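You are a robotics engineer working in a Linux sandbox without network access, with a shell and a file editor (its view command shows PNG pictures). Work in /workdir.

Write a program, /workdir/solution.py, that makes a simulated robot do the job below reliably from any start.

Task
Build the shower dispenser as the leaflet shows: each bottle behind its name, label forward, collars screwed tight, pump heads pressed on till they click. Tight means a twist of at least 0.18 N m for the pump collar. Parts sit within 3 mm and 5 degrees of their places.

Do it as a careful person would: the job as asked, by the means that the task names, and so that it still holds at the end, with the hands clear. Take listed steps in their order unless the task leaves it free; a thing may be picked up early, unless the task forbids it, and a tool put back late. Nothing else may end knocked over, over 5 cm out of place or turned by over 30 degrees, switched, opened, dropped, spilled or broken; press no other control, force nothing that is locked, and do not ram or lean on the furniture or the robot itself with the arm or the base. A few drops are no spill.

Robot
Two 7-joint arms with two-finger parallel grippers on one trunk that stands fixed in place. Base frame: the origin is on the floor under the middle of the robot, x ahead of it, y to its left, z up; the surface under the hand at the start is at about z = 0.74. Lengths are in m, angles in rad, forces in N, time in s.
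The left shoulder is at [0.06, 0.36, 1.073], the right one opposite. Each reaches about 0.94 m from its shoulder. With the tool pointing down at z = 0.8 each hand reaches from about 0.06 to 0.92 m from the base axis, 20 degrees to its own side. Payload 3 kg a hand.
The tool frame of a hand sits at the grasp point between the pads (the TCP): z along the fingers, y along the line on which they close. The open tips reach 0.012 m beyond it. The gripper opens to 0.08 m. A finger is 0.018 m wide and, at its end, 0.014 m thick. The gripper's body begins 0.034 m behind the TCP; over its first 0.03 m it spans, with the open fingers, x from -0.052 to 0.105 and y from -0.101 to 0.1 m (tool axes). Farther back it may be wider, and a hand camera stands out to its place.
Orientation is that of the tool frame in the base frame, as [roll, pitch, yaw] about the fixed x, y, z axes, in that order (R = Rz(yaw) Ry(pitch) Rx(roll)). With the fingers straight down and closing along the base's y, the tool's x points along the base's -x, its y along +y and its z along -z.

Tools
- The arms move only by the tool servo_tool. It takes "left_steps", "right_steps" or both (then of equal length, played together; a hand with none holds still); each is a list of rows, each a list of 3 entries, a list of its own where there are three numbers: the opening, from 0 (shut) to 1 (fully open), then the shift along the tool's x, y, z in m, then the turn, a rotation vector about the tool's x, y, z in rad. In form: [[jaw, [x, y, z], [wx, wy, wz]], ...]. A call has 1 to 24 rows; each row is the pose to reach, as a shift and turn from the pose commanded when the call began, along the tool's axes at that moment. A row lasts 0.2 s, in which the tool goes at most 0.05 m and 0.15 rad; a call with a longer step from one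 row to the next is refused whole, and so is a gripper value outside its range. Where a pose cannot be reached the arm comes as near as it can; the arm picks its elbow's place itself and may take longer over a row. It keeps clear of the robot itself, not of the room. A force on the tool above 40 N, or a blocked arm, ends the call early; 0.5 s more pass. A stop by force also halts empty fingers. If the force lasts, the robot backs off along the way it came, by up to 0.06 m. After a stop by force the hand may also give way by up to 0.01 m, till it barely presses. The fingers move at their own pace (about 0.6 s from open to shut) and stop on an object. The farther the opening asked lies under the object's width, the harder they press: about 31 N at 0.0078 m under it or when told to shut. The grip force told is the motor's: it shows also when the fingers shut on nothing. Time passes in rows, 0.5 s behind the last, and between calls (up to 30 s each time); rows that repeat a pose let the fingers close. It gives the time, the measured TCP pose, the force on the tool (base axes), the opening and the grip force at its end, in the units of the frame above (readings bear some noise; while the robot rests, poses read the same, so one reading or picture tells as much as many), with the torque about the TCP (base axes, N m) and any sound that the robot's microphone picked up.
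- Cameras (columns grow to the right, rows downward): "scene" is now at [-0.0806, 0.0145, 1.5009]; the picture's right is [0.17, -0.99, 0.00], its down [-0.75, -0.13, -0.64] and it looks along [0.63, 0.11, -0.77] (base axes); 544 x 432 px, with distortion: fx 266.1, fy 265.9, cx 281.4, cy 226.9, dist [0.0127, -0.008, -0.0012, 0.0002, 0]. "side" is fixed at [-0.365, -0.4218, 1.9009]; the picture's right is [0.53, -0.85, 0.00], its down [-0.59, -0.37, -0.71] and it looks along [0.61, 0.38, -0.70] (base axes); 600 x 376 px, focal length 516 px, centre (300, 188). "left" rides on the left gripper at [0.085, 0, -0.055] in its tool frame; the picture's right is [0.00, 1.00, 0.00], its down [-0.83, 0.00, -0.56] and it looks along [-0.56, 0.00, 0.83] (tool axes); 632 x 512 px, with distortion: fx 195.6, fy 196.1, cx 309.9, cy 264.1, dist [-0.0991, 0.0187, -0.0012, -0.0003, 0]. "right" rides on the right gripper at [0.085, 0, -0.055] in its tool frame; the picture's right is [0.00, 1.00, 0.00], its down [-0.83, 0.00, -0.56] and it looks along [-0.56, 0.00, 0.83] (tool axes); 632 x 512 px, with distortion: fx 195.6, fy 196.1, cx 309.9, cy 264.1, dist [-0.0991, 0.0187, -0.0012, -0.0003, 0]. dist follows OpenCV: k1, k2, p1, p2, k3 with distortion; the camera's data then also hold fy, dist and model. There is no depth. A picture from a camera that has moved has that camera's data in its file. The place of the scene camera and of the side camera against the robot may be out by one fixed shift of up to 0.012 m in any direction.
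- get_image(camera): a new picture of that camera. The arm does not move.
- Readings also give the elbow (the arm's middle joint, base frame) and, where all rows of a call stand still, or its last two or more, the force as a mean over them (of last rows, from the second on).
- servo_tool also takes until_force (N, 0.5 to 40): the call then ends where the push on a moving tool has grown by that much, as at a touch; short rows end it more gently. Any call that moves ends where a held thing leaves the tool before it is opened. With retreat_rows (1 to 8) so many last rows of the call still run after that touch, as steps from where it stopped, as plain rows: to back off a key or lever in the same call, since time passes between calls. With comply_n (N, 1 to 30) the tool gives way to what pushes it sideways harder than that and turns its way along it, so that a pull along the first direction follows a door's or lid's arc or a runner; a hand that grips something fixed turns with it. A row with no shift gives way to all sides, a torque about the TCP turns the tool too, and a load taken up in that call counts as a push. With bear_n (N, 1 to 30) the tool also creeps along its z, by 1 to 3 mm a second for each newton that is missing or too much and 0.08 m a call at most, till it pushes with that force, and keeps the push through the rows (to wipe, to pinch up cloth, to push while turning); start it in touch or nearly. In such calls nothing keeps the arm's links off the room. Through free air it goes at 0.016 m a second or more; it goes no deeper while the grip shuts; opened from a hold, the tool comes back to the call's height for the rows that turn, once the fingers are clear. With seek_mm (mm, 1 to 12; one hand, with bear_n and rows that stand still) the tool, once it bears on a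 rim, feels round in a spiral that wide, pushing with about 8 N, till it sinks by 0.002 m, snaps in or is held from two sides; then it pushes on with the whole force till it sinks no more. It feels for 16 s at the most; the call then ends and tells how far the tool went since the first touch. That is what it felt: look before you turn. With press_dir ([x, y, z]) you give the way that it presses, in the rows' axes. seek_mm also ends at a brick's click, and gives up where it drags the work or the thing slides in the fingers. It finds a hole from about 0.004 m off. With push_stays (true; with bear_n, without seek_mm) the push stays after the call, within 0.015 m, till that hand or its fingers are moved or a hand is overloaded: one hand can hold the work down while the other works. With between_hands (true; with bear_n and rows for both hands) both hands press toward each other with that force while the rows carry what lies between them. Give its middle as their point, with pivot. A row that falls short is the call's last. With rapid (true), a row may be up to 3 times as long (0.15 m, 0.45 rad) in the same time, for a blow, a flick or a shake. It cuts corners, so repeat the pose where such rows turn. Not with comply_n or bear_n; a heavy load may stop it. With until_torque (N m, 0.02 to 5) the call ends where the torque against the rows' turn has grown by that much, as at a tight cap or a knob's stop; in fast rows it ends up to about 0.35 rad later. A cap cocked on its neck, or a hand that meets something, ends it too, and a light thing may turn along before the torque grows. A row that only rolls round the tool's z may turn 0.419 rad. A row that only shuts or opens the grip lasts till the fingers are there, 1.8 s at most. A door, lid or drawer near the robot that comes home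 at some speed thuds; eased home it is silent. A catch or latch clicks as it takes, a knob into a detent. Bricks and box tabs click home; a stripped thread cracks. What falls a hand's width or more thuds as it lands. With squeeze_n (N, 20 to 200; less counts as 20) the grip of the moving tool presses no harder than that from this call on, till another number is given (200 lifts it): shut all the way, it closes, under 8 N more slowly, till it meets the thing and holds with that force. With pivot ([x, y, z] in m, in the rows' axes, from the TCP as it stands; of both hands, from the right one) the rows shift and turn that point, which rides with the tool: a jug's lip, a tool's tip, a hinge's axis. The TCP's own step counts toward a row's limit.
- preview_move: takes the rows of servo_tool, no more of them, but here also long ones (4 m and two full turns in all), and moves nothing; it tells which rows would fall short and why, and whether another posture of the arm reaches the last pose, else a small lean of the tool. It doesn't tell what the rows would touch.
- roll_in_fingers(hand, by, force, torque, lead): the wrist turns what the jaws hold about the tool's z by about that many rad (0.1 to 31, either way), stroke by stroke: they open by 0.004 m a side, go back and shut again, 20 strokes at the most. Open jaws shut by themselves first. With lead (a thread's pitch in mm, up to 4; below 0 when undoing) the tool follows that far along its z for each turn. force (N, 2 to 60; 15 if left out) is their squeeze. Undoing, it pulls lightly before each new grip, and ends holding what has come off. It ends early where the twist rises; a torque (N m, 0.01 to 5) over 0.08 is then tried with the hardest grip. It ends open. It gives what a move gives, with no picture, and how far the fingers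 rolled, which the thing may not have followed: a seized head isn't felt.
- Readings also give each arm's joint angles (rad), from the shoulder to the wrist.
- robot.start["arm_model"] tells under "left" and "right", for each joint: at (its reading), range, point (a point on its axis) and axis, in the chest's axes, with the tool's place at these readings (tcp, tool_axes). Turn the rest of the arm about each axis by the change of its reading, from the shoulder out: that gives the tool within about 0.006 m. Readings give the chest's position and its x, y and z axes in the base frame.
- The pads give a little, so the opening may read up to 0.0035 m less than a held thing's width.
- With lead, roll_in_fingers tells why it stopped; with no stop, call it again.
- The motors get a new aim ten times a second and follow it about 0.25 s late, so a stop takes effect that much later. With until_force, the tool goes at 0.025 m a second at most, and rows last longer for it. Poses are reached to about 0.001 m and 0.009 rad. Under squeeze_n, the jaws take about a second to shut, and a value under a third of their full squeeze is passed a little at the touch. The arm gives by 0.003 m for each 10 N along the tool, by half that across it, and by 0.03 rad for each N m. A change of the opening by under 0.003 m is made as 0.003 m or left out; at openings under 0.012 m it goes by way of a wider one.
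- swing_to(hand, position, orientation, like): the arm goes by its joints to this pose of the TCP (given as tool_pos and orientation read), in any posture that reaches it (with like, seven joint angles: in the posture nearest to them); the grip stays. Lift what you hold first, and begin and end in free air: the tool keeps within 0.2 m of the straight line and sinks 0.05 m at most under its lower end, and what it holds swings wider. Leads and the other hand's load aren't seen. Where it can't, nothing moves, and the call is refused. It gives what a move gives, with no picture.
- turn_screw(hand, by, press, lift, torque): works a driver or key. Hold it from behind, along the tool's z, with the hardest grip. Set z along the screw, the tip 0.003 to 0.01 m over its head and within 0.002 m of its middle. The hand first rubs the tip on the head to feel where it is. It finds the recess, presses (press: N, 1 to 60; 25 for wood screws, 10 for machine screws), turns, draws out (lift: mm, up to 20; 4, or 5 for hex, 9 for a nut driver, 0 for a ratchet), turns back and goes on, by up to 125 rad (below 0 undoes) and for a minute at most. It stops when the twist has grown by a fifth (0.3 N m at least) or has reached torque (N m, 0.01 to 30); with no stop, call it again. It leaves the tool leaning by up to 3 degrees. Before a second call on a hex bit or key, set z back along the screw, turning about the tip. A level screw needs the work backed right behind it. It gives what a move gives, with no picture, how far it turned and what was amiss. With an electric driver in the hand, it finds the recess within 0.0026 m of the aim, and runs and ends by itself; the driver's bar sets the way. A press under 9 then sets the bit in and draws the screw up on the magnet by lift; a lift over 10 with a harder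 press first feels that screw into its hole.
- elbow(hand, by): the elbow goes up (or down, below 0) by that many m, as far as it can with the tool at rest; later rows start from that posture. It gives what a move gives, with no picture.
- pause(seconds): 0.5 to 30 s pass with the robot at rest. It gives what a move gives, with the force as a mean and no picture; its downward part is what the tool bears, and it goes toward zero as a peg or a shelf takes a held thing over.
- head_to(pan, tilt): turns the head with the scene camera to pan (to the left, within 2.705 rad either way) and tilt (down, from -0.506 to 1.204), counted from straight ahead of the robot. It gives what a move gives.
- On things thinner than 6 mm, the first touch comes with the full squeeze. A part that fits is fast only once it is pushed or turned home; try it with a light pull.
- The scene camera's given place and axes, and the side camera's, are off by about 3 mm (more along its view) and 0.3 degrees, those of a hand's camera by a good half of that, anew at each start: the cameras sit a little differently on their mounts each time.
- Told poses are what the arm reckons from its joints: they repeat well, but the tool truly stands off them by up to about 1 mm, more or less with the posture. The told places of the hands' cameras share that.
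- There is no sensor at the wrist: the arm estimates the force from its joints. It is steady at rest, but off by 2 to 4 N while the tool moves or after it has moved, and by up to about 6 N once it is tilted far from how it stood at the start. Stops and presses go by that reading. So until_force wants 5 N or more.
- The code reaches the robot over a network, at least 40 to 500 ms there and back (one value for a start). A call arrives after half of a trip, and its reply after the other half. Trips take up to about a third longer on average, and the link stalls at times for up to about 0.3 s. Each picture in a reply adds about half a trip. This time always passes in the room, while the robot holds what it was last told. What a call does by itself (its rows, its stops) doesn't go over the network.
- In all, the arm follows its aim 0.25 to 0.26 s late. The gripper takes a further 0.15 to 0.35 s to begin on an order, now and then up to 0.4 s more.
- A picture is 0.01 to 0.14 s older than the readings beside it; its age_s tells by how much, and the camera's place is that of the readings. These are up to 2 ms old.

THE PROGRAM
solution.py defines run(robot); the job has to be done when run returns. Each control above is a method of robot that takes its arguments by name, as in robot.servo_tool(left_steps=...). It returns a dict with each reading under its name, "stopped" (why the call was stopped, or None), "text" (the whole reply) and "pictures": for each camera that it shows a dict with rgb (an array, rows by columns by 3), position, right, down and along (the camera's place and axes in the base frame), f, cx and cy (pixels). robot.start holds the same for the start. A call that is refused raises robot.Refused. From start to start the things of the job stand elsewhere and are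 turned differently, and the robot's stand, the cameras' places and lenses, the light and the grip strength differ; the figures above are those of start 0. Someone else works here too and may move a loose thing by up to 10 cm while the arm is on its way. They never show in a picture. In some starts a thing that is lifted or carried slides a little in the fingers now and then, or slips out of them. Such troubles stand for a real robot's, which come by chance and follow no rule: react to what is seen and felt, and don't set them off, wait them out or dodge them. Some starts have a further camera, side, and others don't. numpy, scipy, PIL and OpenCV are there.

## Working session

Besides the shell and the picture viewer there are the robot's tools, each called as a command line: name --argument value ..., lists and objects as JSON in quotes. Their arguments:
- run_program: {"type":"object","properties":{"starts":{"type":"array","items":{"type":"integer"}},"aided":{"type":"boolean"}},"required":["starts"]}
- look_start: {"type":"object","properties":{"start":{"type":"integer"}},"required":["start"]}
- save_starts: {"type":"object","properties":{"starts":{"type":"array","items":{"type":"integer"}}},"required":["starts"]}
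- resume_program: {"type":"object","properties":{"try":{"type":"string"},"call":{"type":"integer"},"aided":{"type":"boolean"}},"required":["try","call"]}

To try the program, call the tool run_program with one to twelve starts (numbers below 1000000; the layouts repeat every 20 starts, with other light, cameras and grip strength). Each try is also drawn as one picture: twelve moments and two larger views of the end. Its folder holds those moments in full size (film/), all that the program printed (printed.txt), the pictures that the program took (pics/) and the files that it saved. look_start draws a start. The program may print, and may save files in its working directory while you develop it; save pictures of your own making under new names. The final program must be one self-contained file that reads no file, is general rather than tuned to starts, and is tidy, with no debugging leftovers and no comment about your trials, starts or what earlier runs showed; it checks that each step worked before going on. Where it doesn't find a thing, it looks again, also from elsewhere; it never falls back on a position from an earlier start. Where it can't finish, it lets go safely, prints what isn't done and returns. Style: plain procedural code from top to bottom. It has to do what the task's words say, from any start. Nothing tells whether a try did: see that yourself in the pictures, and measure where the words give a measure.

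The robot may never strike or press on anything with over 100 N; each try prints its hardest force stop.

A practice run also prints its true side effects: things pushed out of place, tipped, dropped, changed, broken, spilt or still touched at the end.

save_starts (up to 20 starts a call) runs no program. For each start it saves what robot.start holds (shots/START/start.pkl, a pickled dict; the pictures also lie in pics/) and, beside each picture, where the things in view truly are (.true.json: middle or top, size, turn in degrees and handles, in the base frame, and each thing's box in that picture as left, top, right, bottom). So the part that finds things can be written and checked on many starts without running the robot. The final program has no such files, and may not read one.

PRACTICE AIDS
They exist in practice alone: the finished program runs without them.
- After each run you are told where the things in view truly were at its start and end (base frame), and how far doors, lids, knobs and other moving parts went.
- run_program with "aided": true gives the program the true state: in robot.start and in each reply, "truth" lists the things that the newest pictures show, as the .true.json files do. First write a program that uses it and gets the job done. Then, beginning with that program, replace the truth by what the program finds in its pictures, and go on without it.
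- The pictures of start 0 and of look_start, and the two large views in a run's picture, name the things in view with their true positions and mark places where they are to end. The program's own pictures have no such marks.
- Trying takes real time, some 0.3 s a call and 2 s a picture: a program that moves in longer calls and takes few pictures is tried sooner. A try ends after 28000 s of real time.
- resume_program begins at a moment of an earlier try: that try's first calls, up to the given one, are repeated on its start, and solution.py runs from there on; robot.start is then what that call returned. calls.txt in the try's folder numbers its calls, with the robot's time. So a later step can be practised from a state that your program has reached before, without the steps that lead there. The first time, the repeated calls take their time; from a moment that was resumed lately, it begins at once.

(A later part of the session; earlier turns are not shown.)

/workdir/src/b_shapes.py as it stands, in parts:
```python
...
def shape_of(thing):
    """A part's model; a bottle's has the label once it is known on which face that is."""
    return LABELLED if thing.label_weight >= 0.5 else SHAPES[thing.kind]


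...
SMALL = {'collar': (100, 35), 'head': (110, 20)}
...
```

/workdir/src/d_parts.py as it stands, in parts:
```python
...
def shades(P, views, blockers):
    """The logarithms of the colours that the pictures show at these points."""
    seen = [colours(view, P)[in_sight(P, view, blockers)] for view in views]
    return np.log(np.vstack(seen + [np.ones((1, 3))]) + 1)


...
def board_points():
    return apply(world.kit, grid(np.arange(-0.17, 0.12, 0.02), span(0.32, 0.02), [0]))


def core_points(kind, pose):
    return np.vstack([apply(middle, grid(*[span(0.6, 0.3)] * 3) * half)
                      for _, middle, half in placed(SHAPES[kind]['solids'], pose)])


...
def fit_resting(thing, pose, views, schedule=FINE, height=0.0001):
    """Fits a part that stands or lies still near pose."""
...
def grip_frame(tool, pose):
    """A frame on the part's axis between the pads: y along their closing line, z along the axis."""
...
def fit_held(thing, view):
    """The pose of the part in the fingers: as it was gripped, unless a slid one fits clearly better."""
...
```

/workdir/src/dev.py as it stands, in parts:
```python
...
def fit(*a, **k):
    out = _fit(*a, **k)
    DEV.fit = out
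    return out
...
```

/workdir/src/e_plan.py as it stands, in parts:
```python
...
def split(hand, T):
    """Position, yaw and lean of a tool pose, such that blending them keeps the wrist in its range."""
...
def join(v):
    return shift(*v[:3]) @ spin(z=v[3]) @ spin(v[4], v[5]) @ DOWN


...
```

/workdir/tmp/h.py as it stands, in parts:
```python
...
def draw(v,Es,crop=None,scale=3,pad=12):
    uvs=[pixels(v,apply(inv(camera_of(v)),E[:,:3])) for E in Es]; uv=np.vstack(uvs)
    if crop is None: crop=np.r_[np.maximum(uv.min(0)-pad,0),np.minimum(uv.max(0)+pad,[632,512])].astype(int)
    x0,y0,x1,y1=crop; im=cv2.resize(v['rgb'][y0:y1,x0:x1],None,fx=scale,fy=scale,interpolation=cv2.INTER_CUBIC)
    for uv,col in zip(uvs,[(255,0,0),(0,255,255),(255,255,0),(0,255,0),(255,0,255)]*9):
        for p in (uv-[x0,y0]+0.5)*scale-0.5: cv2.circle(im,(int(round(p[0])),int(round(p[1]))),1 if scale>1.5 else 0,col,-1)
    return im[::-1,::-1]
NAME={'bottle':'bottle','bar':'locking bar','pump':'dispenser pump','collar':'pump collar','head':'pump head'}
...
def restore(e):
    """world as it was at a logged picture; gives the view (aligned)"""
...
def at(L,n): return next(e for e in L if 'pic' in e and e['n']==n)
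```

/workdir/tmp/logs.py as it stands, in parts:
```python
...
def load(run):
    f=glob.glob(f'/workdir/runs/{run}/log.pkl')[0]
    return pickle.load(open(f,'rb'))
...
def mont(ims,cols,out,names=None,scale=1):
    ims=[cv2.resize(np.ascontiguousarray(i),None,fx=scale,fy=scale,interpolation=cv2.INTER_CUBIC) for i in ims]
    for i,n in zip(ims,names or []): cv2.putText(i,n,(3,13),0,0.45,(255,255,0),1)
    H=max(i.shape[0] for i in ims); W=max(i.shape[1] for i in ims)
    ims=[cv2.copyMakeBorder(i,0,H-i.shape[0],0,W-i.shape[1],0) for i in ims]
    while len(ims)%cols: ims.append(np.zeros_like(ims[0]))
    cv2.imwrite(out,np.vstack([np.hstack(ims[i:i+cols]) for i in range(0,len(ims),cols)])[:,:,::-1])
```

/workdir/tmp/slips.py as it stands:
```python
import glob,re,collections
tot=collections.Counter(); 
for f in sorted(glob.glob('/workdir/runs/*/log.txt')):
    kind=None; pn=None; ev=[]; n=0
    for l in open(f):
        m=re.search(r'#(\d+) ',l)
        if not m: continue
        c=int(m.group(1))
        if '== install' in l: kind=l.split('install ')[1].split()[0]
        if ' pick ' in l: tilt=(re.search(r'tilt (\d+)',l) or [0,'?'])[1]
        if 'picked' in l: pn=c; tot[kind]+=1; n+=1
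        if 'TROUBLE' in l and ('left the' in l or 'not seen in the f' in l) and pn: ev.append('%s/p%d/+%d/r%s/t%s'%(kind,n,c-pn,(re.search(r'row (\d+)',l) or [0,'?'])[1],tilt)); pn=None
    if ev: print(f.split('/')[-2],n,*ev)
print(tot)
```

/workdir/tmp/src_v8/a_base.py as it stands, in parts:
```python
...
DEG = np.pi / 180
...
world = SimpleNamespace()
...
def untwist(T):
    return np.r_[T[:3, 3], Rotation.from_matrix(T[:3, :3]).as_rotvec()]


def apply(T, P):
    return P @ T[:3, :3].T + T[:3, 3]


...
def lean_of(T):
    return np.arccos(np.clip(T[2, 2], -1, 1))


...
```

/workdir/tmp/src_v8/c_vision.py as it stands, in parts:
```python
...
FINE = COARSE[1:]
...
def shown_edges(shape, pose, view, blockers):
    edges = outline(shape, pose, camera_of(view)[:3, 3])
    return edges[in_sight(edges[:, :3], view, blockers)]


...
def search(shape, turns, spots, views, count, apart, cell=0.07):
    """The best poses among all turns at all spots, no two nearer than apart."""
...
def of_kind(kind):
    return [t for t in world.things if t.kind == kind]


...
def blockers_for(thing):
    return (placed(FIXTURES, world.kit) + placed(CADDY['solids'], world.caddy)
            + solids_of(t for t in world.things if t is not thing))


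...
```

```bash
cd /workdir && python3 tmp/slips.py; grep -n "" runs/050_start362/log.txt | sed -n '/install head 2/,$p' | head -60 | cut -c1-200
```

```text
014_start1 14 bottle/p2/+1/r6/t0
018_start41 8 bottle/p1/+2/r3/t0
018_start42 1 bottle/p1/+2/r5/t10
022_start72 8 bottle/p4/+1/r10/t90 bottle/p5/+2/r9/t90
023_start90 14 bottle/p2/+1/r5/t0 bottle/p3/+1/r5/t0 bottle/p4/+1/r8/t0
023_start91 14 bottle/p2/+1/r5/t0
027_start95 14 head/p13/+1/r7/t0
035_start101 14 bar/p4/+1/r5/t0
038_start323 9 bottle/p1/+1/r5/t5 bottle/p5/+1/r8/t0
038_start324 4 bottle/p1/+2/r4/t15
038_start326 5 bottle/p2/+1/r6/t0
039_start330 1 bottle/p1/+1/r5/t0
041_start328 10 bar/p8/+1/r9/t0 bar/p9/+7/r6/t10
042_start324 9 bottle/p3/+1/r5/t0
042_start326 8 bar/p7/+1/r6/t0
042_start329 17 bottle/p3/+2/r3/t0 bottle/p9/+1/r8/t90 bottle/p17/+2/r6/t45
042_start331 8 bottle/p1/+1/r10/t0
042_start333 14 bar/p13/+1/r6/t0
043_start335 10 bottle/p5/+7/r5/t90
043_start338 8 bottle/p1/+1/r6/t0
045_start335 10 bottle/p8/+1/r4/t55
045_start338 5 bottle/p1/+1/r6/t0 bottle/p4/+1/r4/t0
045_start340 8 bottle/p5/+9/r?/t95
046_start1010 15 bottle/p2/+1/r5/t0 bottle/p3/+1/r5/t0
046_start1016 14 bottle/p1/+1/r5/t0
046_start1017 13 head/p13/+2/r4/t0
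046_start1019 15 bottle/p2/+1/r8/t0
047_start351 23 head/p19/+1/r9/t10 head/p23/+18/r?/t90
048_start356 12 bottle/p2/+1/r5/t0 bottle/p4/+1/r4/t0
050_start361 16 bottle/p3/+1/r5/t0 bottle/p4/+1/r10/t0 bottle/p5/+6/r3/t55 bottle/p8/+1/r5/t0
050_start362 20 collar/p12/+16/r?/t60
050_start363 11 bottle/p1/+2/r4/t5
050_start364 19 bottle/p3/+2/r7/t0 bottle/p4/+1/r4/t0
Counter({'bottle': 544, 'collar': 284, 'pump': 208, 'head': 196, 'bar': 116, None: 6})
244:1003 #579  == install head 2 (-115.2 -307.4 -0.1 y-0 l0.1)
245:1003 #579  pick right cost 4.5 tilt 25 yaw 0 open 36 (0.5 67.9 143.0 y-0 l0.0)
246:1015 #585  hover (-114.8 -307.0 -0.1 y-1 l0.0) err [ 1.  -0.1 -0.7] y-1 true tilt 0
247:1020 #589  picked open 20.1 30.1
248:1029 #594  caddy (0.3 -0.2 -0.0 y0 l0.0) 0.01 0.54 1.00 
249:1029 #594  held change [0.3 0.2 0.1] [ 0.  -0.1  0.5] err [ 1.   0.2 -0.2] y-1 true tilt 0
250:1029 #594  seat (0.9 68.0 143.0 y0 l0.0) base err [ 0.1  0.2 -0.5] y3 true tilt 0
251:1032 #597  caddy (0.1 -0.2 -0.0 y-0 l0.0) -0.01 0.53 1.00 
252:1032 #597  held change [-0.5 -0.2 -0.7] [-0.   7.4 -0.7] err [ 0.4 -0.3 -0.5] y-2 true tilt 0
253:1032 #597  seat (0.6 68.2 143.0 y-0 l0.0) base err [-0.2  0.3 -0.5] y3 true tilt 0
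254:1034 #600  caddy (0.1 -0.2 -0.0 y-0 l0.0) -0.01 0.55 1.00 
255:1034 #600  held change [ 0. -0.  0.] [-0.   0.   0.2] err [ 1.3 -0.2  2.6] y-2 true tilt 8
256:1034 #600  seat (0.9 67.8 143.0 y-0 l0.0) base err [ 0.1 -0.1 -0.5] y3 true tilt 0
257:1037 #603  HEARD snap
258:1042 #603  pressed [-1.8, -5.2, 20.1] (-2.9 67.9 144.3 y-180 l147.2)
259:1042 #603  lowered dz -14.6 [-1.8, -5.2, 20.1]
260:1046 #607  seen (5.7 68.7 140.7 y-2 l0.1) 0.54 err [ 5.3 -0.7  0.1] y-4 true tilt 8
261:1046 #607  NOT YET head (5.7 68.7 140.7 y-2 l0.1) err [ 5.3 -0.7  0.1] y-4 true tilt 8 cpu 320
262:1046 #607  == install head 2 (5.7 68.7 140.7 y-2 l0.1)
263:1046 #607  pick left cost 4.0 tilt 0 yaw 0 open 36 (0.1 67.8 143.0 y-0 l0.0)
264:1060 #615  hover (2.7 68.9 140.8 y2 l0.1) err [ 2.3 -0.5  0.1] y0 true tilt 8
265:1065 #619  picked open 20.7 29.9
266:1069 #624  caddy (0.1 -0.3 -0.0 y-0 l0.0) -0.10 0.50 1.00 
267:1069 #624  held change [-1.3 -0.1  3.1] [ 0.1 -8.  -0.3] err [ 1.9 -0.4  3.8] y-0 true tilt 8
268:1069 #624  seat (1.0 67.7 143.0 y-0 l0.0) base err [  2.1  -1.2 -23.5] y4 true tilt 1
269:1072 #627  caddy (0.1 -0.3 -0.0 y-0 l0.0) -0.07 0.53 0.99 
270:1072 #627  held change [-0.  0.  0.] [-0.  -0.1 -0.1] err [ 0.5 -0.6 -0.1] y-0 true tilt 1
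271:1072 #627  seat (1.0 67.7 143.0 y-0 l0.0) base err [  0.2  -1.2 -22.5] y4 true tilt 2
272:1074 #630  caddy (0.1 -0.2 -0.0 y-0 l0.0) -0.07 0.52 0.99 
273:1074 #630  held change [-0.  0.  0.] [ 0.  -0.1  0.1] err [ 0.9  0.3 -0.3] y0 true tilt 0
274:1074 #630  seat (1.0 67.9 143.0 y-0 l0.0) base err [  0.1  -0.  -22.5] y3 true tilt 2
275:1081 #636  NOTE PULL True 0.5708856271052202
276:1086 #637  pressed [-0.3, 1.1, 0.8] (8.5 62.7 175.6 y180 l172.8)
277:1086 #637  lowered dz 22.0 [-0.3, 1.1, 0.8]
278:1090 #641  seen (-1.9 70.4 144.4 y140 l0.0) 0.42 err [ -4.2   7.3 -20.2] y140 true tilt 2
279:1094 #644  STOP stopped in row 13 (left hand): the force on the tool passed its limit at 42 N (the readings are from after the stop); the commanded pose is now the measured one
280:1097 #644  TROUBLE stopped in row 13 (left hand): the force on the tool passed its limit at 42 N (the readings are from after the stop); the commanded pose is now the measured one
281:1104 #650  caddy (0.1 -0.1 -0.0 y-0 l0.0) -0.17 0.51 0.98 
282:1104 #650  == install head 2 (-1.9 70.4 144.4 y140 l0.0)
283:1104 #650  pick left cost 3.2 tilt 0 yaw 180 open 36 (-1.9 70.4 144.4 y-0 l0.0)
284:1112 #654  LOSE head
285:1112 #654  TROUBLE a part has been moved
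286:1121 #661  locate head ['(-15.2 29.2 39.8 y32 l89.1)']
287:1121 #661  NOTE round head (-15.2 29.2 39.8 y32 l89.1) cpu 20 [('pump head', array([-124., -175.,   10.]), -90.0, 0), ('pump head', array([-124., -241.,   10.]), -90.0, 0), ('pump head', array([ -
288:1146 #664  caddy (0.2 0.0 -0.0 y-0 l0.0) -0.17 0.52 0.98 
289:1146 #664  == install head 2 (-115.3 -175.1 -0.0 y0 l0.1)
290:1146 #664  pick right cost 4.5 tilt 25 yaw 28 open 36 (0.4 68.0 143.0 y-0 l0.0)
291:1158 #671  hover (-115.1 -174.9 -0.0 y-0 l0.2) err [ 0.6 -0.1 -0.6] y-0 true tilt 0
292:1164 #675  picked open 19.7 29.7
293:1166 #676  NOTE DROP head at 0.75
294:1166 #677  HEARD thud
295:1170 #678  TROUBLE INJECTED drop
296:1172 #679  LOSE head
297:1182 #688  LOSE head
298:1182 #688  locate head ['(-91.1 15.7 10.0 y-88 l90.2)']
299:1182 #688  NOTE round head (-91.1 15.7 10.0 y-88 l90.2) cpu 10 [('pump head', array([-82.,  24.,   9.]), 92.0, 90), ('pump head', array([-124., -241.,   10.]), -90.0, 0), ('pump head', array([ -6.
300:1219 #708  locate head ['None']
301:1277 #728  locate head ['None']
302:1277 #728  TROUBLE a head is not to be found
303:1319 #735  locate head ['(-19.4 -44.3 41.2 y-171 l90.3)']
```

```bash
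cd /workdir/tmp && cat logs.py && cat > t70.py <<'E'
from h import *
L=load('050_start362')
ims=[]
for n in (594,597,600,607):
    e=at(L,n); v=restore(e)
    t=world.held or min(of_kind('head'),key=lambda t:norm((t.pose-v['tool'])[:3,3]))
    if world.held:
        shape,bl=shape_of(t),blockers_for(t); frame=grip_frame(v['tool'],t.pose)
        g=fit(shape,t.pose,[v],bl,frame,[0.0004, 0.0002, 0.0002, 0.006, 0.006, 0.05])
        p=fit_held(t,v)
        s=fit(shape,p,[v],bl,frame,[1e-5]*6)
        print(n,'gripped',g[1:],'chosen',s[1:],untwist(inv(t.pose)@p)*[1e3,1e3,1e3,57,57,57])
        ims+= [draw(v,[shown_edges(shape,t.pose,v,bl)[:1]],crop=(260,200,360,300),scale=4),draw(v,[shown_edges(shape,g[0],v,bl),shown_edges(shape,p,v,bl)],crop=(260,200,360,300),scale=4)]
    else:
        ims+=[draw(v,[shown_edges(shape_of(t),t.pose,v,[])[::3]],scale=4,pad=35)]
mont(ims,4,'m.png')
E
python3 t70.py
```

```text
import pickle,cv2,numpy as np,glob
def load(run):
    f=glob.glob(f'/workdir/runs/{run}/log.pkl')[0]
    return pickle.load(open(f,'rb'))
def pic(e):
    p=dict(e['pic'])
    if 'png' in p: p['rgb']=cv2.imdecode(p['png'],1)
    return p
def mont(ims,cols,out,names=None,scale=1):
    ims=[cv2.resize(np.ascontiguousarray(i),None,fx=scale,fy=scale,interpolation=cv2.INTER_CUBIC) for i in ims]
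    for i,n in zip(ims,names or []): cv2.putText(i,n,(3,13),0,0.45,(255,255,0),1)
    H=max(i.shape[0] for i in ims); W=max(i.shape[1] for i in ims)
    ims=[cv2.copyMakeBorder(i,0,H-i.shape[0],0,W-i.shape[1],0) for i in ims]
    while len(ims)%cols: ims.append(np.zeros_like(ims[0]))
    cv2.imwrite(out,np.vstack([np.hstack(ims[i:i+cols]) for i in range(0,len(ims),cols)])[:,:,::-1])
594 gripped (np.float64(0.5943908238460449), 0.8297872340425532) chosen (np.float64(0.5893571359427576), 0.8297872340425532) [ 0.27  0.18  0.08  0.04 -0.08  0.53]
597 gripped (np.float64(0.5616171851549474), 0.8297872340425532) chosen (np.float64(0.6614671078855839), 0.8478260869565217) [-0.49 -0.18 -0.71 -0.04  7.37 -0.69]
600 gripped (np.float64(0.6739022896141125), 0.8478260869565217) chosen (np.float64(0.6698328295416838), 0.8478260869565217) [ 0.01 -0.02  0.05 -0.01  0.04  0.23]
```

View /workdir/tmp/m.png

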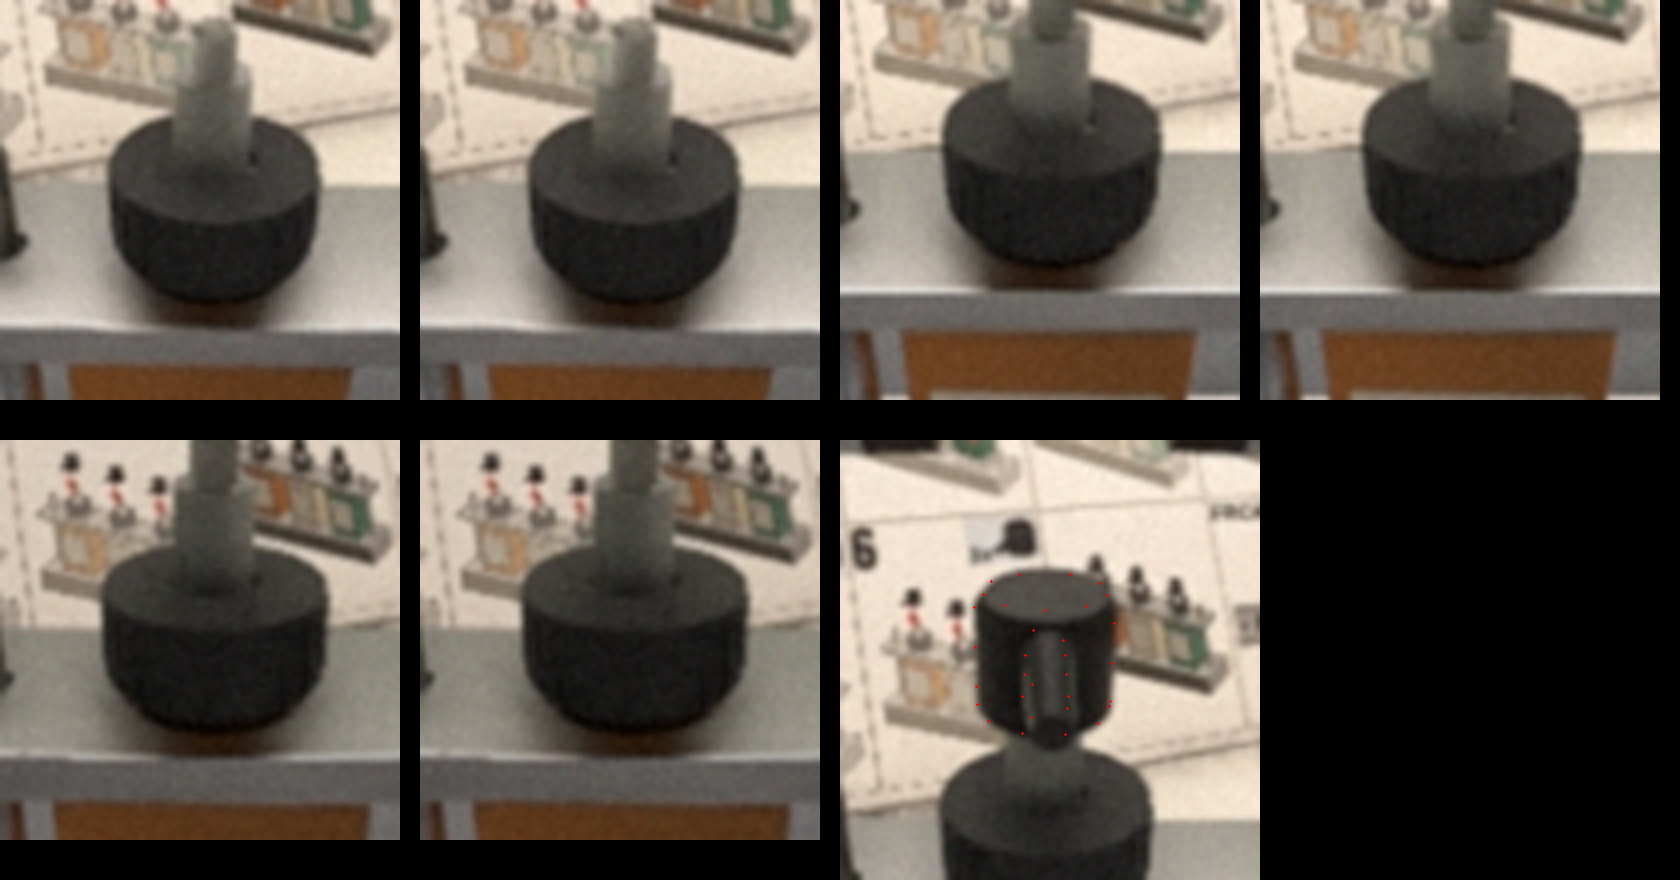

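```bash
cd /workdir/tmp && sed -i 's/crop=(260,200,360,300)/crop=(260,280,360,380)/g' t70.py && python3 t70.py >/dev/null; cd ..; grep -h -B3 -A6 "held change" runs/0[2-5]*/log.txt >/dev/null; python3 - <<'E'
import glob,re,numpy as np
for f in sorted(glob.glob('/workdir/runs/0[2-5]*/log.txt')):
    kind=None;tilt=None
    for l in open(f):
        if '== install' in l: kind=l.split('install ')[1].split()[0]
        if ' pick ' in l: tilt=' '.join(l.split(' pick ')[1].split()[3:7])
        m=re.search(r'held change \[(.*?)\] \[(.*?)\]',l)
        if m and kind in('head','collar','pump'):
            a,b=[np.array(x.split(),float) for x in m.groups()]
            if np.linalg.norm(a)>1.5 or np.linalg.norm(b[:2])>2: print(f.split('/')[-2],kind,tilt,l.strip()[:130])
E
```

```text
023_start90 head tilt 25 yaw 180 935 #582  held change [ 0.7 -0.1  1.7] [-0.   1.4 -0.7] err [1.3 0.3 2. ] y-0 true tilt 1
023_start91 pump tilt 0 yaw -10 292 #200  held change [ 2.1 -0.2 -2.9] [-0.1 -1.2  0. ] err [1.2 2.2 0.2] y-1 true tilt 0
023_start92 head tilt 0 yaw 0 770 #424  held change [-0.2 -0.   1.5] [-0.   0.1 -0. ] err [ 0.   0.6 -0.3] y0 true tilt 0
025_start94 head tilt 0 yaw 180 895 #510  held change [-0.4  0.1 -0.6] [-0.  -2.4  2.3] err [ 0.2  0.3 -0.1] y2 true tilt 0
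027_start105 collar tilt 5 yaw -25 311 #196  held change [ 0.4 -0.2 -1.9] [-0.  -0.1 -0. ] err [-0.5 -0.2  0.5] y10 true tilt 1
027_start97 head tilt 0 yaw 0 796 #474  held change [ 1.3 -0.  -0.9] [-0.  -0.4 -6.8] err [1.7 0.4 0.3] y0 true tilt 0
035_start111 head tilt 0 yaw 0 787 #454  held change [ 1.3  0.1 -0.9] [ 0.  -0.9 15.7] err [ 1.3  0.2 -1.3] y1 true tilt 0
035_start233 collar tilt 10 yaw 15 331 #194  held change [ 0.8  0.2 -1.4] [0.  0.2 0. ] err [ 0.7  0.2 -0.9] y-30 true tilt 0
035_start233 head tilt 10 yaw 0 754 #424  held change [ 2.  -0.1 -0.5] [-0.  -2.2  1.7] err [ 2.1 -0.4  0.7] y1 true tilt 3
046_start1010 collar tilt 5 yaw 0 772 #379  held change [ 1.3 -0.1 -0.8] [-0.  -0.4  0. ]
046_start1016 pump tilt 10 yaw 55 303 #177  held change [-0.7 -1.1 -2.8] [-0.8  0.6 -0. ]
046_start1019 pump tilt 0 yaw -105 336 #221  held change [ 0.6  0.9 -1.1] [ 1.7 -0.7  0. ]
047_start351 collar tilt 40 yaw -5 1043 #532  held change [-2.   0.2  1.8] [-0.7 -6.6 -0.1] err [-1.3 -0.1  2.5] y38 true tilt 7
047_start351 head tilt 90 yaw 180 1720 #848  held change [-6.1  0.2  2.7] [-0.3 -7.2  3.4] err [-4.9  9.5 15.5] y-63 true tilt 92
047_start351 head tilt 90 yaw 180 1723 #851  held change [ 4.1 -0.5 -8.4] [ -0.8   5.4 -19.5] err [-0.9 17.3 13.3] y165 true tilt 95
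047_start351 head tilt 90 yaw 180 1726 #854  held change [ 8.3  2.3 -5.5] [  4.8 -15.7  -3.8] err [ 5.8 19.3  3.4] y-108 true tilt 76
047_start351 head tilt 90 yaw 180 1730 #857  held change [ 4.2  1.8 -4.9] [ 3.2 -8.9  0.8] err [11.1 25.4  7.9] y-90 true tilt 72
047_start352 collar tilt 20 yaw 0 533 #295  held change [ 1.5 -0.1 -0.8] [-0.1  1.1  0. ] err [ 1.1  0.2 -0.5] y-69 true tilt 180
047_start352 collar tilt 0 yaw -165 987 #630  held change [0.2 0.1 0.1] [ 0.6 -2.9 -0. ] err [0.3 0.  0.8] y-70 true tilt 177
048_start355 collar tilt 180 yaw -175 1186 #584  held change [ -3.2  -0.3 -10.2] [-0.4  6.8  0.1] err [ 0.4  1.3 16.2] y54 true tilt 173
050_start362 collar tilt 20 yaw 15 304 #193  held change [ 0.1 -0.  -0.4] [ 0.6 -2.1  0. ] err [ 0.4  1.1 -0.2] y-30 true tilt 2
050_start362 collar tilt 60 yaw 0 705 #404  held change [13.5 -0.3 -5.7] [ -0.4 -13.1  -0. ] err [ 3.5  0.  -1.4] y-167 true tilt 34
050_start362 head tilt 25 yaw 0 1032 #597  held change [-0.5 -0.2 -0.7] [-0.   7.4 -0.7] err [ 0.4 -0.3 -0.5] y-2 true tilt 0
050_start362 head tilt 0 yaw 0 1069 #624  held change [-1.3 -0.1  3.1] [ 0.1 -8.  -0.3] err [ 1.9 -0.4  3.8] y-0 true tilt 8
050_start364 collar tilt 70 yaw -175 1026 #500  held change [-0.3  0.   0.1] [ 0.4 -4.1  0. ] err [ 3.3 -2.5 10. ] y-22 true tilt 35
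050_start364 head tilt 90 yaw 10 1483 #699  held change [ 0.3 -0.  -2.6] [  1.3  -4.3 -14.5] err [-20.4   3.1  15.7] y-78 true tilt 87
```

View /workdir/tmp/m.png

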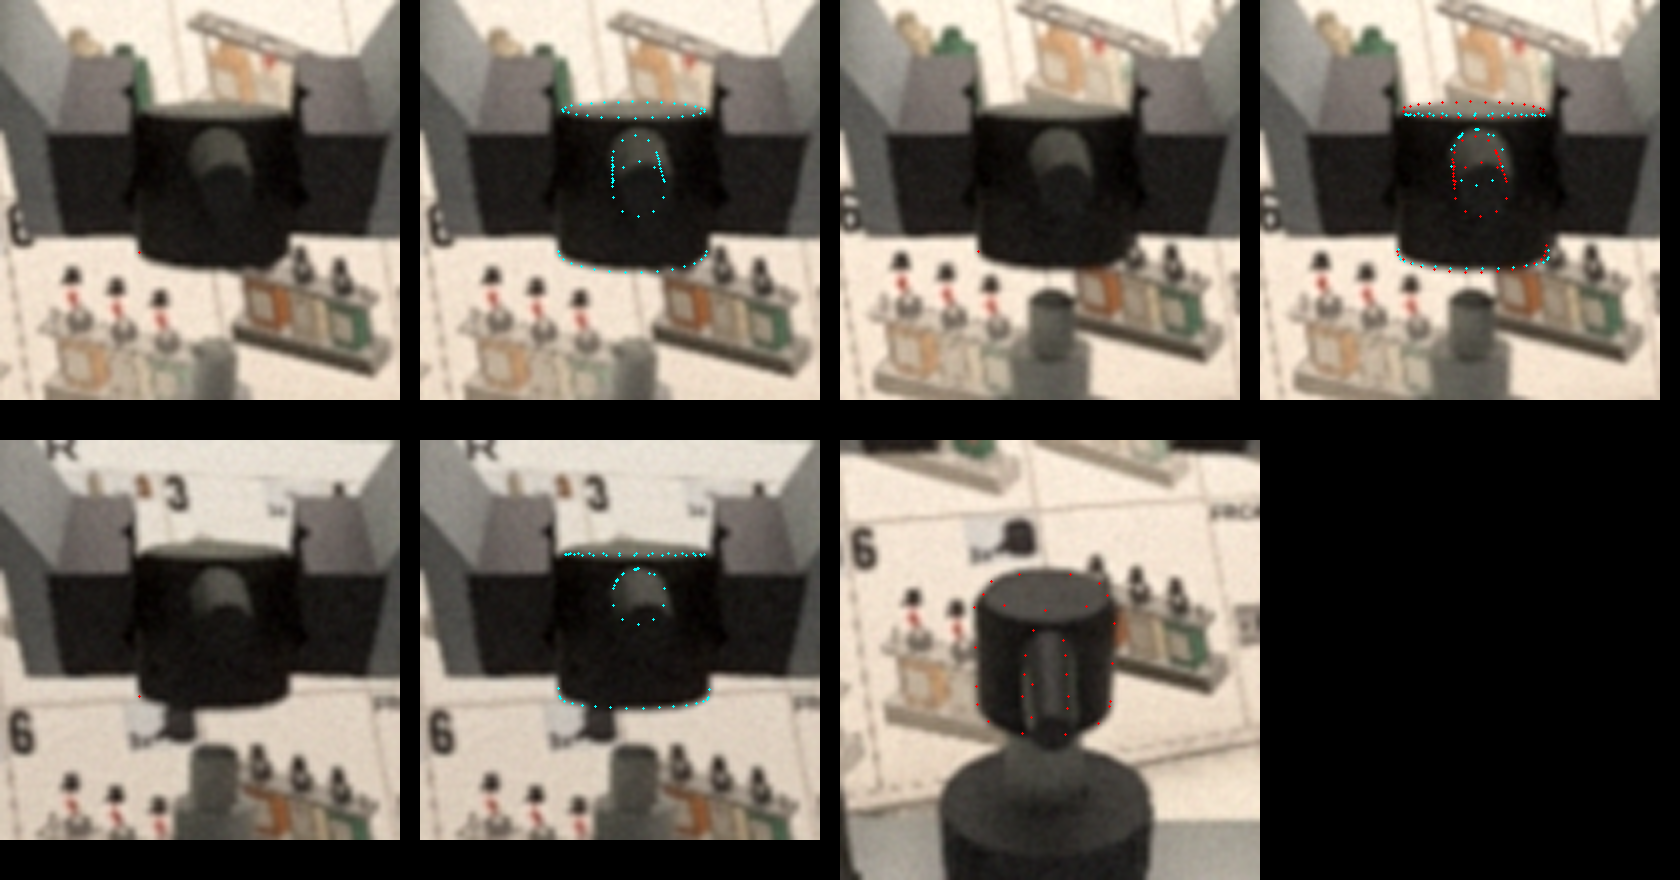

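```bash
cd /workdir; python3 - <<'E'
import glob,re,numpy as np
for f in sorted(glob.glob('/workdir/runs/0[2-5]*/log.txt')):
    kind=None;tilt=None
    for l in open(f):
        if '== install' in l: kind=l.split('install ')[1].split()[0]
        if ' pick ' in l: tilt=' '.join(l.split(' pick ')[1].split()[3:7])
        m=re.search(r'held change \[(.*?)\] \[(.*?)\]',l)
        if m and kind in('bottle','bar'):
            a,b=[np.array(x.split(),float) for x in m.groups()]
            if np.linalg.norm(b[:2])>2.5: print(f.split('/')[-2],kind,tilt,l.strip()[5:120])
E
cat > tmp/t71.py <<'E'
from h import *
import re
rows=[]
for d in sorted(glob.glob('/workdir/runs/04[78]_*')+glob.glob('/workdir/runs/050_*')):
    run=d.split('/')[-1]; ev=[(int(re.search(r'#(\d+)',l).group(1)),l.split('round ')[1].split()[0],l) for l in open(d+'/log.txt') if 'NOTE round' in l and 'None cpu' not in l]
    ev=[x for x in ev if x[1] in SMALL]
    if not ev: continue
    L=load(run); P=[e for e in L if 'pic' in e]
    for n,kind,l in ev:
        es=[e for e in P if e['n']<=n][-2:]; nx=[e for e in P if e['n']>n]
        if not nx: continue
        vs=[restore(e) for e in es]; restore(nx[0])
        xyz=np.array(re.search(r'\(([-\d. ]+) y',l).group(1).split(),float)/1000
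        t=min((t for t in of_kind(kind) if t.pose is not None),key=lambda t:norm((inv(world.kit)@t.pose)[:3,3]-xyz))
        if norm((inv(world.kit)@t.pose)[:3,3]-xyz)>.002: continue
        c=apply(t.pose,np.array([-0.0085*(kind=='head'),0,.008]))
        dist=min([norm(c-e['centre']) for x in es for e in x['truth'] if NAME[kind] in e['name']]+[1])
        bl=blockers_for(t); _,sup,shown=fit_resting(t,t.pose,vs)
        per=[fit_resting(t,t.pose,[v],FINE[-1:])[1:] for v in vs]
        own=shades(core_points(kind,t.pose),vs,bl).mean(1); board=np.median(shades(board_points(),vs,bl))
        print(run[-3:],n,kind,'TRUE ' if dist<.009 else 'ghost',(xyz*1000).round(),'l%.0f'%(lean_of(t.pose)/DEG),'sup %.2f shown %.2f'%(sup,shown),np.ravel(per),'dark',np.percentile(own,[50,80,95])-board,flush=True)
E
python3 tmp/t71.py > tmp/o1.txt; sort -k4,4 -k3,3 tmp/o1.txt
```

```text
020_start50 bottle tilt 45 yaw -170 131  held change [-2.2  0.5  1.2] [ 0.2  2.6 -0.9] err [-1.4 -0.7  2.4] y1 true tilt 1
022_start70 bottle tilt 110 yaw -0 108  held change [3.2 0.2 0.8] [ 0.1 -3.4 -0.4] err [-55.9   0.3  21.9] y-172 true tilt 91
045_start340 bottle tilt 95 yaw 180 132  held change [-32.2   0.1   7. ] [ 0.  19.2 -0.3] err [-50.8   0.3  52.4] y-178 true tilt 90
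045_start341 bottle tilt 90 yaw -90 209  held change [ 0.8 -3.3 -1. ] [-3.5 -0.5  0.8] err [-57.7   0.4  23. ] y-33 true tilt 87
045_start341 bottle tilt 90 yaw -90 243  held change [ 0.5 -3.2 -1.2] [-3.5 -0.3  1. ] err [-44.  -36.5  22.9] y-18 true tilt 87
045_start343 bottle tilt 55 yaw -170 243  held change [-15.5  -2.8   2.2] [ -2.5   7.5 -16.2] err [ 11.6 -12.2   2.8] y-17 true tilt 0
350 226 collar TRUE  [-110. -136.    0.] l0 sup 0.61 shown 1.85 [0.49 1.   0.7  1.  ] dark [-0.67 -0.56 -0.47]
350 506 collar TRUE  [ -50. -167.   16.] l90 sup 0.77 shown 2.00 [0.74 1.   0.81 1.  ] dark [-0.85 -0.45 -0.28]
351 204 collar TRUE  [ -24. -155.    0.] l0 sup 0.68 shown 2.00 [0.76 1.   0.59 1.  ] dark [-0.41 -0.01  0.09]
351 250 collar TRUE  [-66. -65.  16.] l91 sup 0.60 shown 2.10 [0.66 1.06 0.58 0.98] dark [-0.96 -0.65 -0.38]
351 342 collar TRUE  [ -76. -267.   -0.] l0 sup 0.80 shown 1.84 [0.77 1.   0.83 1.  ] dark [-0.54 -0.47 -0.45]
351 458 collar TRUE  [-144.  256.   16.] l90 sup 0.68 shown 1.95 [0.63 0.99 0.73 1.  ] dark [-0.91 -0.56 -0.27]
351 506 collar TRUE  [-158.  304.   16.] l90 sup 0.72 shown 1.99 [0.68 1.   0.76 1.  ] dark [-0.95 -0.59 -0.27]
351 550 collar TRUE  [ 26. 250.  -0.] l0 sup 0.72 shown 2.00 [0.74 1.   0.77 1.  ] dark [-0.5  -0.11 -0.03]
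352 201 collar TRUE  [ -59. -207.   -0.] l0 sup 0.45 shown 1.95 [0.33 1.   0.58 1.  ] dark [-0.58 -0.45 -0.38]
352 216 collar TRUE  [ -64. -206.   11.] l178 sup 0.51 shown 1.95 [0.55 0.99 0.44 1.  ] dark [-0.5  -0.17 -0.07]
352 239 collar TRUE  [   6. -224.   -0.] l0 sup 0.68 shown 2.13 [0.75 1.   0.6  1.  ] dark [-0.38 -0.22 -0.13]
352 279 collar TRUE  [-62. -37.  -0.] l0 sup 0.58 shown 1.99 [0.57 1.   0.59 1.  ] dark [-1.19 -0.82 -0.54]
353 201 collar TRUE  [  19. -281.    0.] l0 sup 0.72 shown 2.15 [0.65 1.   0.8  1.  ] dark [-0.41 -0.26 -0.16]
353 224 collar TRUE  [-94. -24.   0.] l0 sup 0.57 shown 1.85 [0.46 1.   0.66 1.  ] dark [-1.22 -0.91 -0.74]
353 378 collar TRUE  [ -26. -188.    0.] l0 sup 0.72 shown 2.00 [0.83 1.   0.63 1.  ] dark [-0.6  -0.1   0.03]
354 193 collar TRUE  [  15. -251.   -0.] l0 sup 0.68 shown 1.99 [0.68 1.   0.68 1.  ] dark [-0.62 -0.31 -0.14]
354 289 collar TRUE  [ -26. -142.    0.] l0 sup 0.53 shown 2.00 [0.61 1.   0.49 1.  ] dark [-0.47 -0.36 -0.32]
355 272 collar TRUE  [ -59. -221.   15.] l179 sup 0.62 shown 1.89 [0.6  1.   0.65 1.  ] dark [-0.67 -0.58 -0.5 ]
355 296 collar TRUE  [ -19. -163.    0.] l0 sup 0.62 shown 2.00 [0.66 1.   0.6  1.  ] dark [-0.49 -0.15 -0.06]
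355 408 collar TRUE  [ -60. -250.   15.] l180 sup 0.70 shown 2.00 [0.73 1.   0.68 1.  ] dark [-1.41 -0.84 -0.45]
355 441 collar TRUE  [ -62. -252.   12.] l176 sup 0.52 shown 1.98 [0.52 1.04 0.42 1.01] dark [-0.59 -0.24 -0.12]
355 483 collar TRUE  [ -61. -250.   14.] l179 sup 0.78 shown 2.03 [0.78 1.   0.81 1.  ] dark [-0.79 -0.51 -0.4 ]
355 514 collar TRUE  [ -60. -251.   14.] l180 sup 0.68 shown 1.99 [0.69 1.   0.67 1.  ] dark [-0.58 -0.31 -0.1 ]
355 542 collar TRUE  [ -60. -250.   14.] l179 sup 0.67 shown 1.99 [0.7  1.   0.64 1.  ] dark [-0.62 -0.31 -0.11]
355 570 collar TRUE  [ -62. -301.    7.] l178 sup 0.55 shown 1.96 [0.55 1.01 0.5  1.  ] dark [-0.58 -0.3  -0.15]
355 601 collar TRUE  [ -60. -251.   14.] l180 sup 0.67 shown 1.99 [0.69 1.   0.68 1.  ] dark [-0.59 -0.34 -0.12]
355 629 collar TRUE  [ -63. -302.   11.] l177 sup 0.54 shown 1.97 [0.53 1.01 0.51 1.  ] dark [-0.54 -0.32 -0.18]
356 251 collar TRUE  [ -16. -197.    0.] l0 sup 0.73 shown 2.00 [0.87 1.   0.61 1.  ] dark [-0.32 -0.1  -0.04]
356 414 collar TRUE  [  -4. -152.   -0.] l0 sup 0.74 shown 2.11 [0.87 1.   0.6  1.  ] dark [-0.49  0.01  0.02]
356 424 collar TRUE  [  -4. -152.   -0.] l0 sup 0.74 shown 2.00 [0.91 1.   0.59 1.  ] dark [-0.48 -0.11 -0.03]
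357 200 collar TRUE  [  13. -218.   -0.] l0 sup 0.74 shown 2.18 [0.78 1.   0.73 1.  ] dark [-0.54 -0.44 -0.36]
357 360 collar TRUE  [  13. -218.   -0.] l0 sup 0.64 shown 2.00 [0.63 1.   0.66 1.  ] dark [-0.77 -0.52 -0.24]
357 376 collar TRUE  [  13. -218.   -0.] l0 sup 0.63 shown 2.00 [0.6  1.   0.69 1.  ] dark [-0.78 -0.56 -0.31]
357 393 collar TRUE  [  13. -218.   -0.] l0 sup 0.62 shown 2.00 [0.6  1.   0.65 1.  ] dark [-0.8  -0.57 -0.27]
357 410 collar TRUE  [  13. -218.   -0.] l0 sup 0.63 shown 2.00 [0.6  1.   0.66 1.  ] dark [-0.8  -0.58 -0.29]
357 431 collar TRUE  [  13. -218.    0.] l0 sup 0.47 shown 2.20 [0.44 1.   0.54 1.  ] dark [-1.13 -0.5  -0.43]
359 204 collar TRUE  [  24. -164.   14.] l179 sup 0.70 shown 2.17 [0.74 1.   0.71 1.  ] dark [-1.19 -0.86 -0.33]
359 299 collar TRUE  [ -26. -189.   -0.] l0 sup 0.65 shown 2.00 [0.64 1.   0.69 1.  ] dark [-0.36 -0.3  -0.25]
359 386 collar TRUE  [  24. -164.   14.] l180 sup 0.72 shown 1.70 [0.74 1.   0.74 0.71] dark [-0.93 -0.73 -0.4 ]
360 291 collar TRUE  [ -15. -141.    0.] l0 sup 0.79 shown 2.00 [0.9  1.   0.68 1.  ] dark [-0.56 -0.07  0.08]
360 331 collar TRUE  [ -40. -161.   16.] l91 sup 0.64 shown 1.98 [0.63 1.01 0.67 1.  ] dark [-0.96 -0.51  0.01]
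360 377 collar TRUE  [-151.  -92.   -0.] l0 sup 0.71 shown 2.00 [0.68 1.   0.8  1.  ] dark [-0.49 -0.24 -0.14]
362 279 collar TRUE  [-52.  15.  17.] l91 sup 0.58 shown 2.07 [0.64 1.   0.59 0.94] dark [-1.11 -0.83 -0.56]
362 380 collar TRUE  [-156.  300.   16.] l90 sup 0.65 shown 1.97 [0.6  1.   0.72 1.  ] dark [-1.01 -0.75 -0.39]
362 444 collar TRUE  [-151.  277.   16.] l89 sup 0.75 shown 1.94 [0.63 1.   0.87 0.97] dark [-1.02 -0.74 -0.44]
362 483 collar TRUE  [ 22. 301.  -0.] l0 sup 0.60 shown 2.00 [0.53 1.   0.71 1.  ] dark [-0.5  -0.34 -0.25]
363 301 collar TRUE  [ -16. -135.    0.] l0 sup 0.69 shown 1.90 [0.86 0.9  0.58 0.98] dark [-0.61 -0.25 -0.01]
363 324 collar TRUE  [ -76. -158.   14.] l179 sup 0.78 shown 1.97 [0.72 1.01 0.86 1.  ] dark [-0.76 -0.55 -0.39]
363 343 collar TRUE  [ -15. -135.   -0.] l0 sup 0.73 shown 1.99 [0.75 1.   0.71 1.  ] dark [-0.56 -0.29 -0.07]
363 359 collar TRUE  [ -15. -135.   -0.] l0 sup 0.72 shown 1.99 [0.75 1.   0.7  1.  ] dark [-0.55 -0.29 -0.07]
363 375 collar TRUE  [ -15. -135.   -0.] l0 sup 0.72 shown 1.99 [0.73 1.   0.72 1.  ] dark [-0.59 -0.27 -0.06]
363 391 collar TRUE  [ -15. -135.   -0.] l0 sup 0.74 shown 1.99 [0.77 1.   0.73 1.  ] dark [-0.48 -0.32 -0.08]
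363 405 collar TRUE  [ -15. -136.   -0.] l0 sup 0.78 shown 2.18 [0.72 1.   0.88 1.  ] dark [-0.22 -0.06  0.03]
363 419 collar TRUE  [ -16. -136.   -0.] l0 sup 0.78 shown 2.19 [0.74 1.   0.88 1.  ] dark [-0.28 -0.09  0.03]
363 433 collar TRUE  [ -18. -136.   -0.] l0 sup 0.79 shown 2.19 [0.75 1.   0.89 1.  ] dark [-0.27 -0.08  0.03]
363 447 collar TRUE  [ -17. -136.   -0.] l0 sup 0.80 shown 2.19 [0.76 1.   0.87 1.  ] dark [-0.25 -0.03  0.16]
363 461 collar TRUE  [ -18. -136.   -0.] l0 sup 0.77 shown 2.19 [0.76 1.   0.86 1.  ] dark [-0.27 -0.08  0.05]
363 475 collar TRUE  [ -18. -136.   -0.] l0 sup 0.72 shown 1.99 [0.74 1.   0.71 1.  ] dark [-0.59 -0.24 -0.04]
364 320 collar TRUE  [ -8. -34. 124.] l179 sup 0.71 shown 1.86 [0.71 0.95 0.74 0.88] dark [-0.77 -0.11  0.74]
364 470 collar TRUE  [-133. -202.   17.] l91 sup 0.67 shown 2.21 [0.72 1.03 0.62 1.  ] dark [-0.76 -0.49 -0.13]
364 520 collar TRUE  [-142. -109.   -0.] l0 sup 0.74 shown 2.00 [0.78 1.   0.73 1.  ] dark [-0.58  0.1   0.2 ]
365 205 collar TRUE  [-50.  26.  -0.] l0 sup 0.49 shown 0.90 [0.49 1.   0.   0.  ] dark [-0.59 -0.46 -0.44]
365 228 collar TRUE  [ -13. -241.    0.] l0 sup 0.69 shown 2.00 [0.78 1.   0.6  1.  ] dark [-0.48 -0.08 -0.03]
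351 644 head TRUE  [ -46. -130.   18.] l178 sup 0.66 shown 2.01 [0.72 1.   0.62 1.  ] dark [-0.77 -0.24  0.08]
351 668 head TRUE  [-145. -102.   10.] l91 sup 0.76 shown 2.05 [0.73 1.   0.88 1.  ] dark [-0.78 -0.41 -0.06]
351 689 head TRUE  [ -97. -322.   18.] l179 sup 0.67 shown 1.97 [0.68 1.   0.67 1.  ] dark [-0.22  0.12  0.18]
351 732 head TRUE  [-151. -101.   -0.] l0 sup 0.60 shown 2.03 [0.54 1.   0.72 1.  ] dark [-0.58 -0.25  0.05]
351 804 head TRUE  [-103. -194.   11.] l97 sup 0.62 shown 2.01 [0.65 1.   0.59 1.  ] dark [-0.93 -0.61 -0.23]
351 816 head TRUE  [-103. -194.   11.] l96 sup 0.56 shown 2.02 [0.59 1.   0.56 1.  ] dark [-0.95 -0.63 -0.19]
351 831 head TRUE  [-103. -194.   11.] l96 sup 0.56 shown 2.01 [0.57 0.99 0.56 1.  ] dark [-1.02 -0.65 -0.17]
354 477 head TRUE  [ -60. -133.   -0.] l0 sup 0.57 shown 2.08 [0.55 1.   0.62 1.  ] dark [-0.65 -0.44 -0.4 ]
354 530 head TRUE  [-65. -31.  10.] l90 sup 0.76 shown 2.15 [0.72 1.   0.81 1.  ] dark [-0.92 -0.78 -0.61]
354 596 head TRUE  [ 22. 250.   9.] l90 sup 0.77 shown 2.02 [0.77 1.   0.8  1.09] dark [-0.92 -0.65 -0.25]
354 624 head TRUE  [-69. 301.   9.] l89 sup 0.71 shown 1.87 [0.72 1.01 0.7  1.04] dark [-0.93 -0.61 -0.28]
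354 652 head TRUE  [-111.  304.   11.] l90 sup 0.74 shown 1.95 [0.77 1.   0.71 1.  ] dark [-0.92 -0.62 -0.33]
354 692 head TRUE  [-14. 301.  -0.] l0 sup 0.69 shown 2.02 [0.67 1.   0.72 1.  ] dark [-0.54 -0.36 -0.32]
362 688 head TRUE  [-91.  16.  10.] l90 sup 0.70 shown 2.17 [0.69 1.   0.71 0.99] dark [-0.96 -0.72 -0.49]
362 781 head TRUE  [-153. -188.   -0.] l0 sup 0.65 shown 1.99 [0.62 1.   0.72 1.  ] dark [-0.51 -0.4  -0.34]
362 926 head TRUE  [-59.  95.   9.] l88 sup 0.63 shown 2.15 [0.65 0.97 0.65 0.98] dark [-1.12 -0.8  -0.58]
364 641 head TRUE  [-93. -61.   9.] l87 sup 0.52 shown 2.24 [0.52 1.01 0.57 0.99] dark [-1.02 -0.77 -0.61]
365 478 head TRUE  [-102. -261.   -0.] l0 sup 0.48 shown 2.05 [0.47 1.   0.56 1.  ] dark [-0.73 -0.34 -0.03]
365 574 head TRUE  [ -71. -178.    0.] l0 sup 0.59 shown 2.02 [0.51 1.01 0.69 1.  ] dark [-0.58 -0.36 -0.3 ]
350 200 collar ghost [ 16. -98.  47.] l89 sup 0.91 shown 0.62 [0.   0.   0.91 0.62] dark [0.74 0.75 0.75]
350 481 collar ghost [30. 68. 46.] l86 sup 0.66 shown 0.98 [0.   0.   0.66 0.98] dark [-0.2  -0.18 -0.15]
351 227 collar ghost [ 16. -79.  46.] l89 sup 0.88 shown 0.60 [0.   0.   0.88 0.61] dark [0.42 0.52 0.59]
351 325 collar ghost [  42. -163.   92.] l92 sup 0.42 shown 1.69 [0.23 0.88 0.65 0.86] dark [0.19 0.3  0.42]
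351 486 collar ghost [-193.  211.   18.] l92 sup 0.60 shown 1.94 [0.48 1.   0.71 0.96] dark [0.09 0.2  0.44]
352 262 collar ghost [ 18. -93.  47.] l93 sup 0.74 shown 0.76 [0.   0.   0.74 0.76] dark [0.41 0.45 0.49]
353 353 collar ghost [31. 60. 30.] l89 sup 0.51 shown 0.67 [0.   0.   0.54 0.64] dark [-0.24 -0.2  -0.18]
355 391 collar ghost [-32. -88.  52.] l92 sup 0.49 shown 1.68 [0.38 1.   0.56 1.09] dark [-0.46 -0.41 -0.36]
355 469 collar ghost [ -31. -124.   46.] l94 sup 0.47 shown 1.73 [0.34 1.   0.6  1.01] dark [-0.53 -0.43 -0.18]
357 272 collar ghost [-30. -75.  38.] l93 sup 0.45 shown 0.92 [0.27 0.6  0.74 0.37] dark [-0.43  0.27  0.29]
358 379 collar ghost [  28. -200.   17.] l88 sup 0.45 shown 1.45 [0.44 0.89 0.53 0.59] dark [-1.44 -1.23 -0.9 ]
360 314 collar ghost [-129.   25.   20.] l114 sup 0.44 shown 1.72 [0.67 0.86 0.44 0.95] dark [-0.29 -0.13 -0.08]
360 390 collar ghost [-45. -55.  26.] l57 sup 0.64 shown 2.12 [0.83 0.99 0.28 0.76] dark [-1.13 -0.75 -0.53]
360 478 collar ghost [-137.   26.   22.] l125 sup 0.37 shown 1.85 [0.36 0.97 0.39 0.94] dark [-0.24 -0.1   0.15]
360 492 collar ghost [-41.  56.  16.] l53 sup 0.70 shown 1.79 [0.86 0.84 0.38 0.59] dark [-1.19 -1.01 -0.76]
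360 515 collar ghost [ 28. -33. 123.] l146 sup 0.88 shown 1.00 [0.88 0.91 0.   0.  ] dark [0.4  0.44 0.47]
360 529 collar ghost [  66. -186.   96.] l127 sup 0.57 shown 1.37 [0.66 0.91 0.42 0.3 ] dark [0.29 0.35 0.37]
360 547 collar ghost [  -0. -119.   33.] l116 sup 0.55 shown 1.66 [0.66 0.69 0.56 0.94] dark [-0.71 -0.63 -0.58]
360 567 collar ghost [ -13. -132.   30.] l65 sup 0.52 shown 1.79 [0.59 0.79 0.58 0.95] dark [-0.59 -0.52 -0.44]
360 580 collar ghost [-129.  -44.   19.] l122 sup 0.32 shown 1.78 [0.62 0.83 0.37 0.92] dark [-0.17 -0.03  0.03]
360 597 collar ghost [-32. -60.  44.] l128 sup 0.59 shown 2.15 [0.85 1.01 0.29 1.  ] dark [-0.96 -0.77  0.1 ]
360 614 collar ghost [  25. -176.   15.] l88 sup 0.29 shown 0.86 [0.27 1.   0.58 0.09] dark [-0.45 -0.24 -0.15]
360 628 collar ghost [  -7. -118.   34.] l116 sup 0.52 shown 1.70 [0.6  0.71 0.5  0.97] dark [-0.72 -0.67 -0.56]
361 439 collar ghost [-13. -75.  48.] l100 sup 0.75 shown 0.59 [0.75 0.56 0.   0.  ] dark [-0.38 -0.27 -0.06]
361 522 collar ghost [-130.   23.   20.] l123 sup 0.47 shown 1.77 [0.69 0.87 0.47 1.13] dark [-0.18 -0.09 -0.06]
361 539 collar ghost [-234.   -6.    0.] l84 sup 0.57 shown 2.08 [0.74 0.99 0.4  1.  ] dark [-0.92 -0.48 -0.45]
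362 661 head ghost [-15.  29.  40.] l89 sup 0.49 shown 0.58 [0.5  0.59 0.   0.  ] dark [0.66 0.76 0.78]
362 735 head ghost [-19. -44.  41.] l90 sup 0.42 shown 1.53 [0.55 1.   0.31 0.52] dark [0.72 0.73 0.73]
364 717 head ghost [-167.  246.    6.] l87 sup 0.57 shown 1.77 [0.43 1.   0.64 0.94] dark [-0.    0.34  0.48]
365 564 head ghost [  8. -92.  47.] l178 sup 0.63 shown 0.73 [0.49 0.32 0.76 0.42] dark [-0.9  -0.47  0.13]
```

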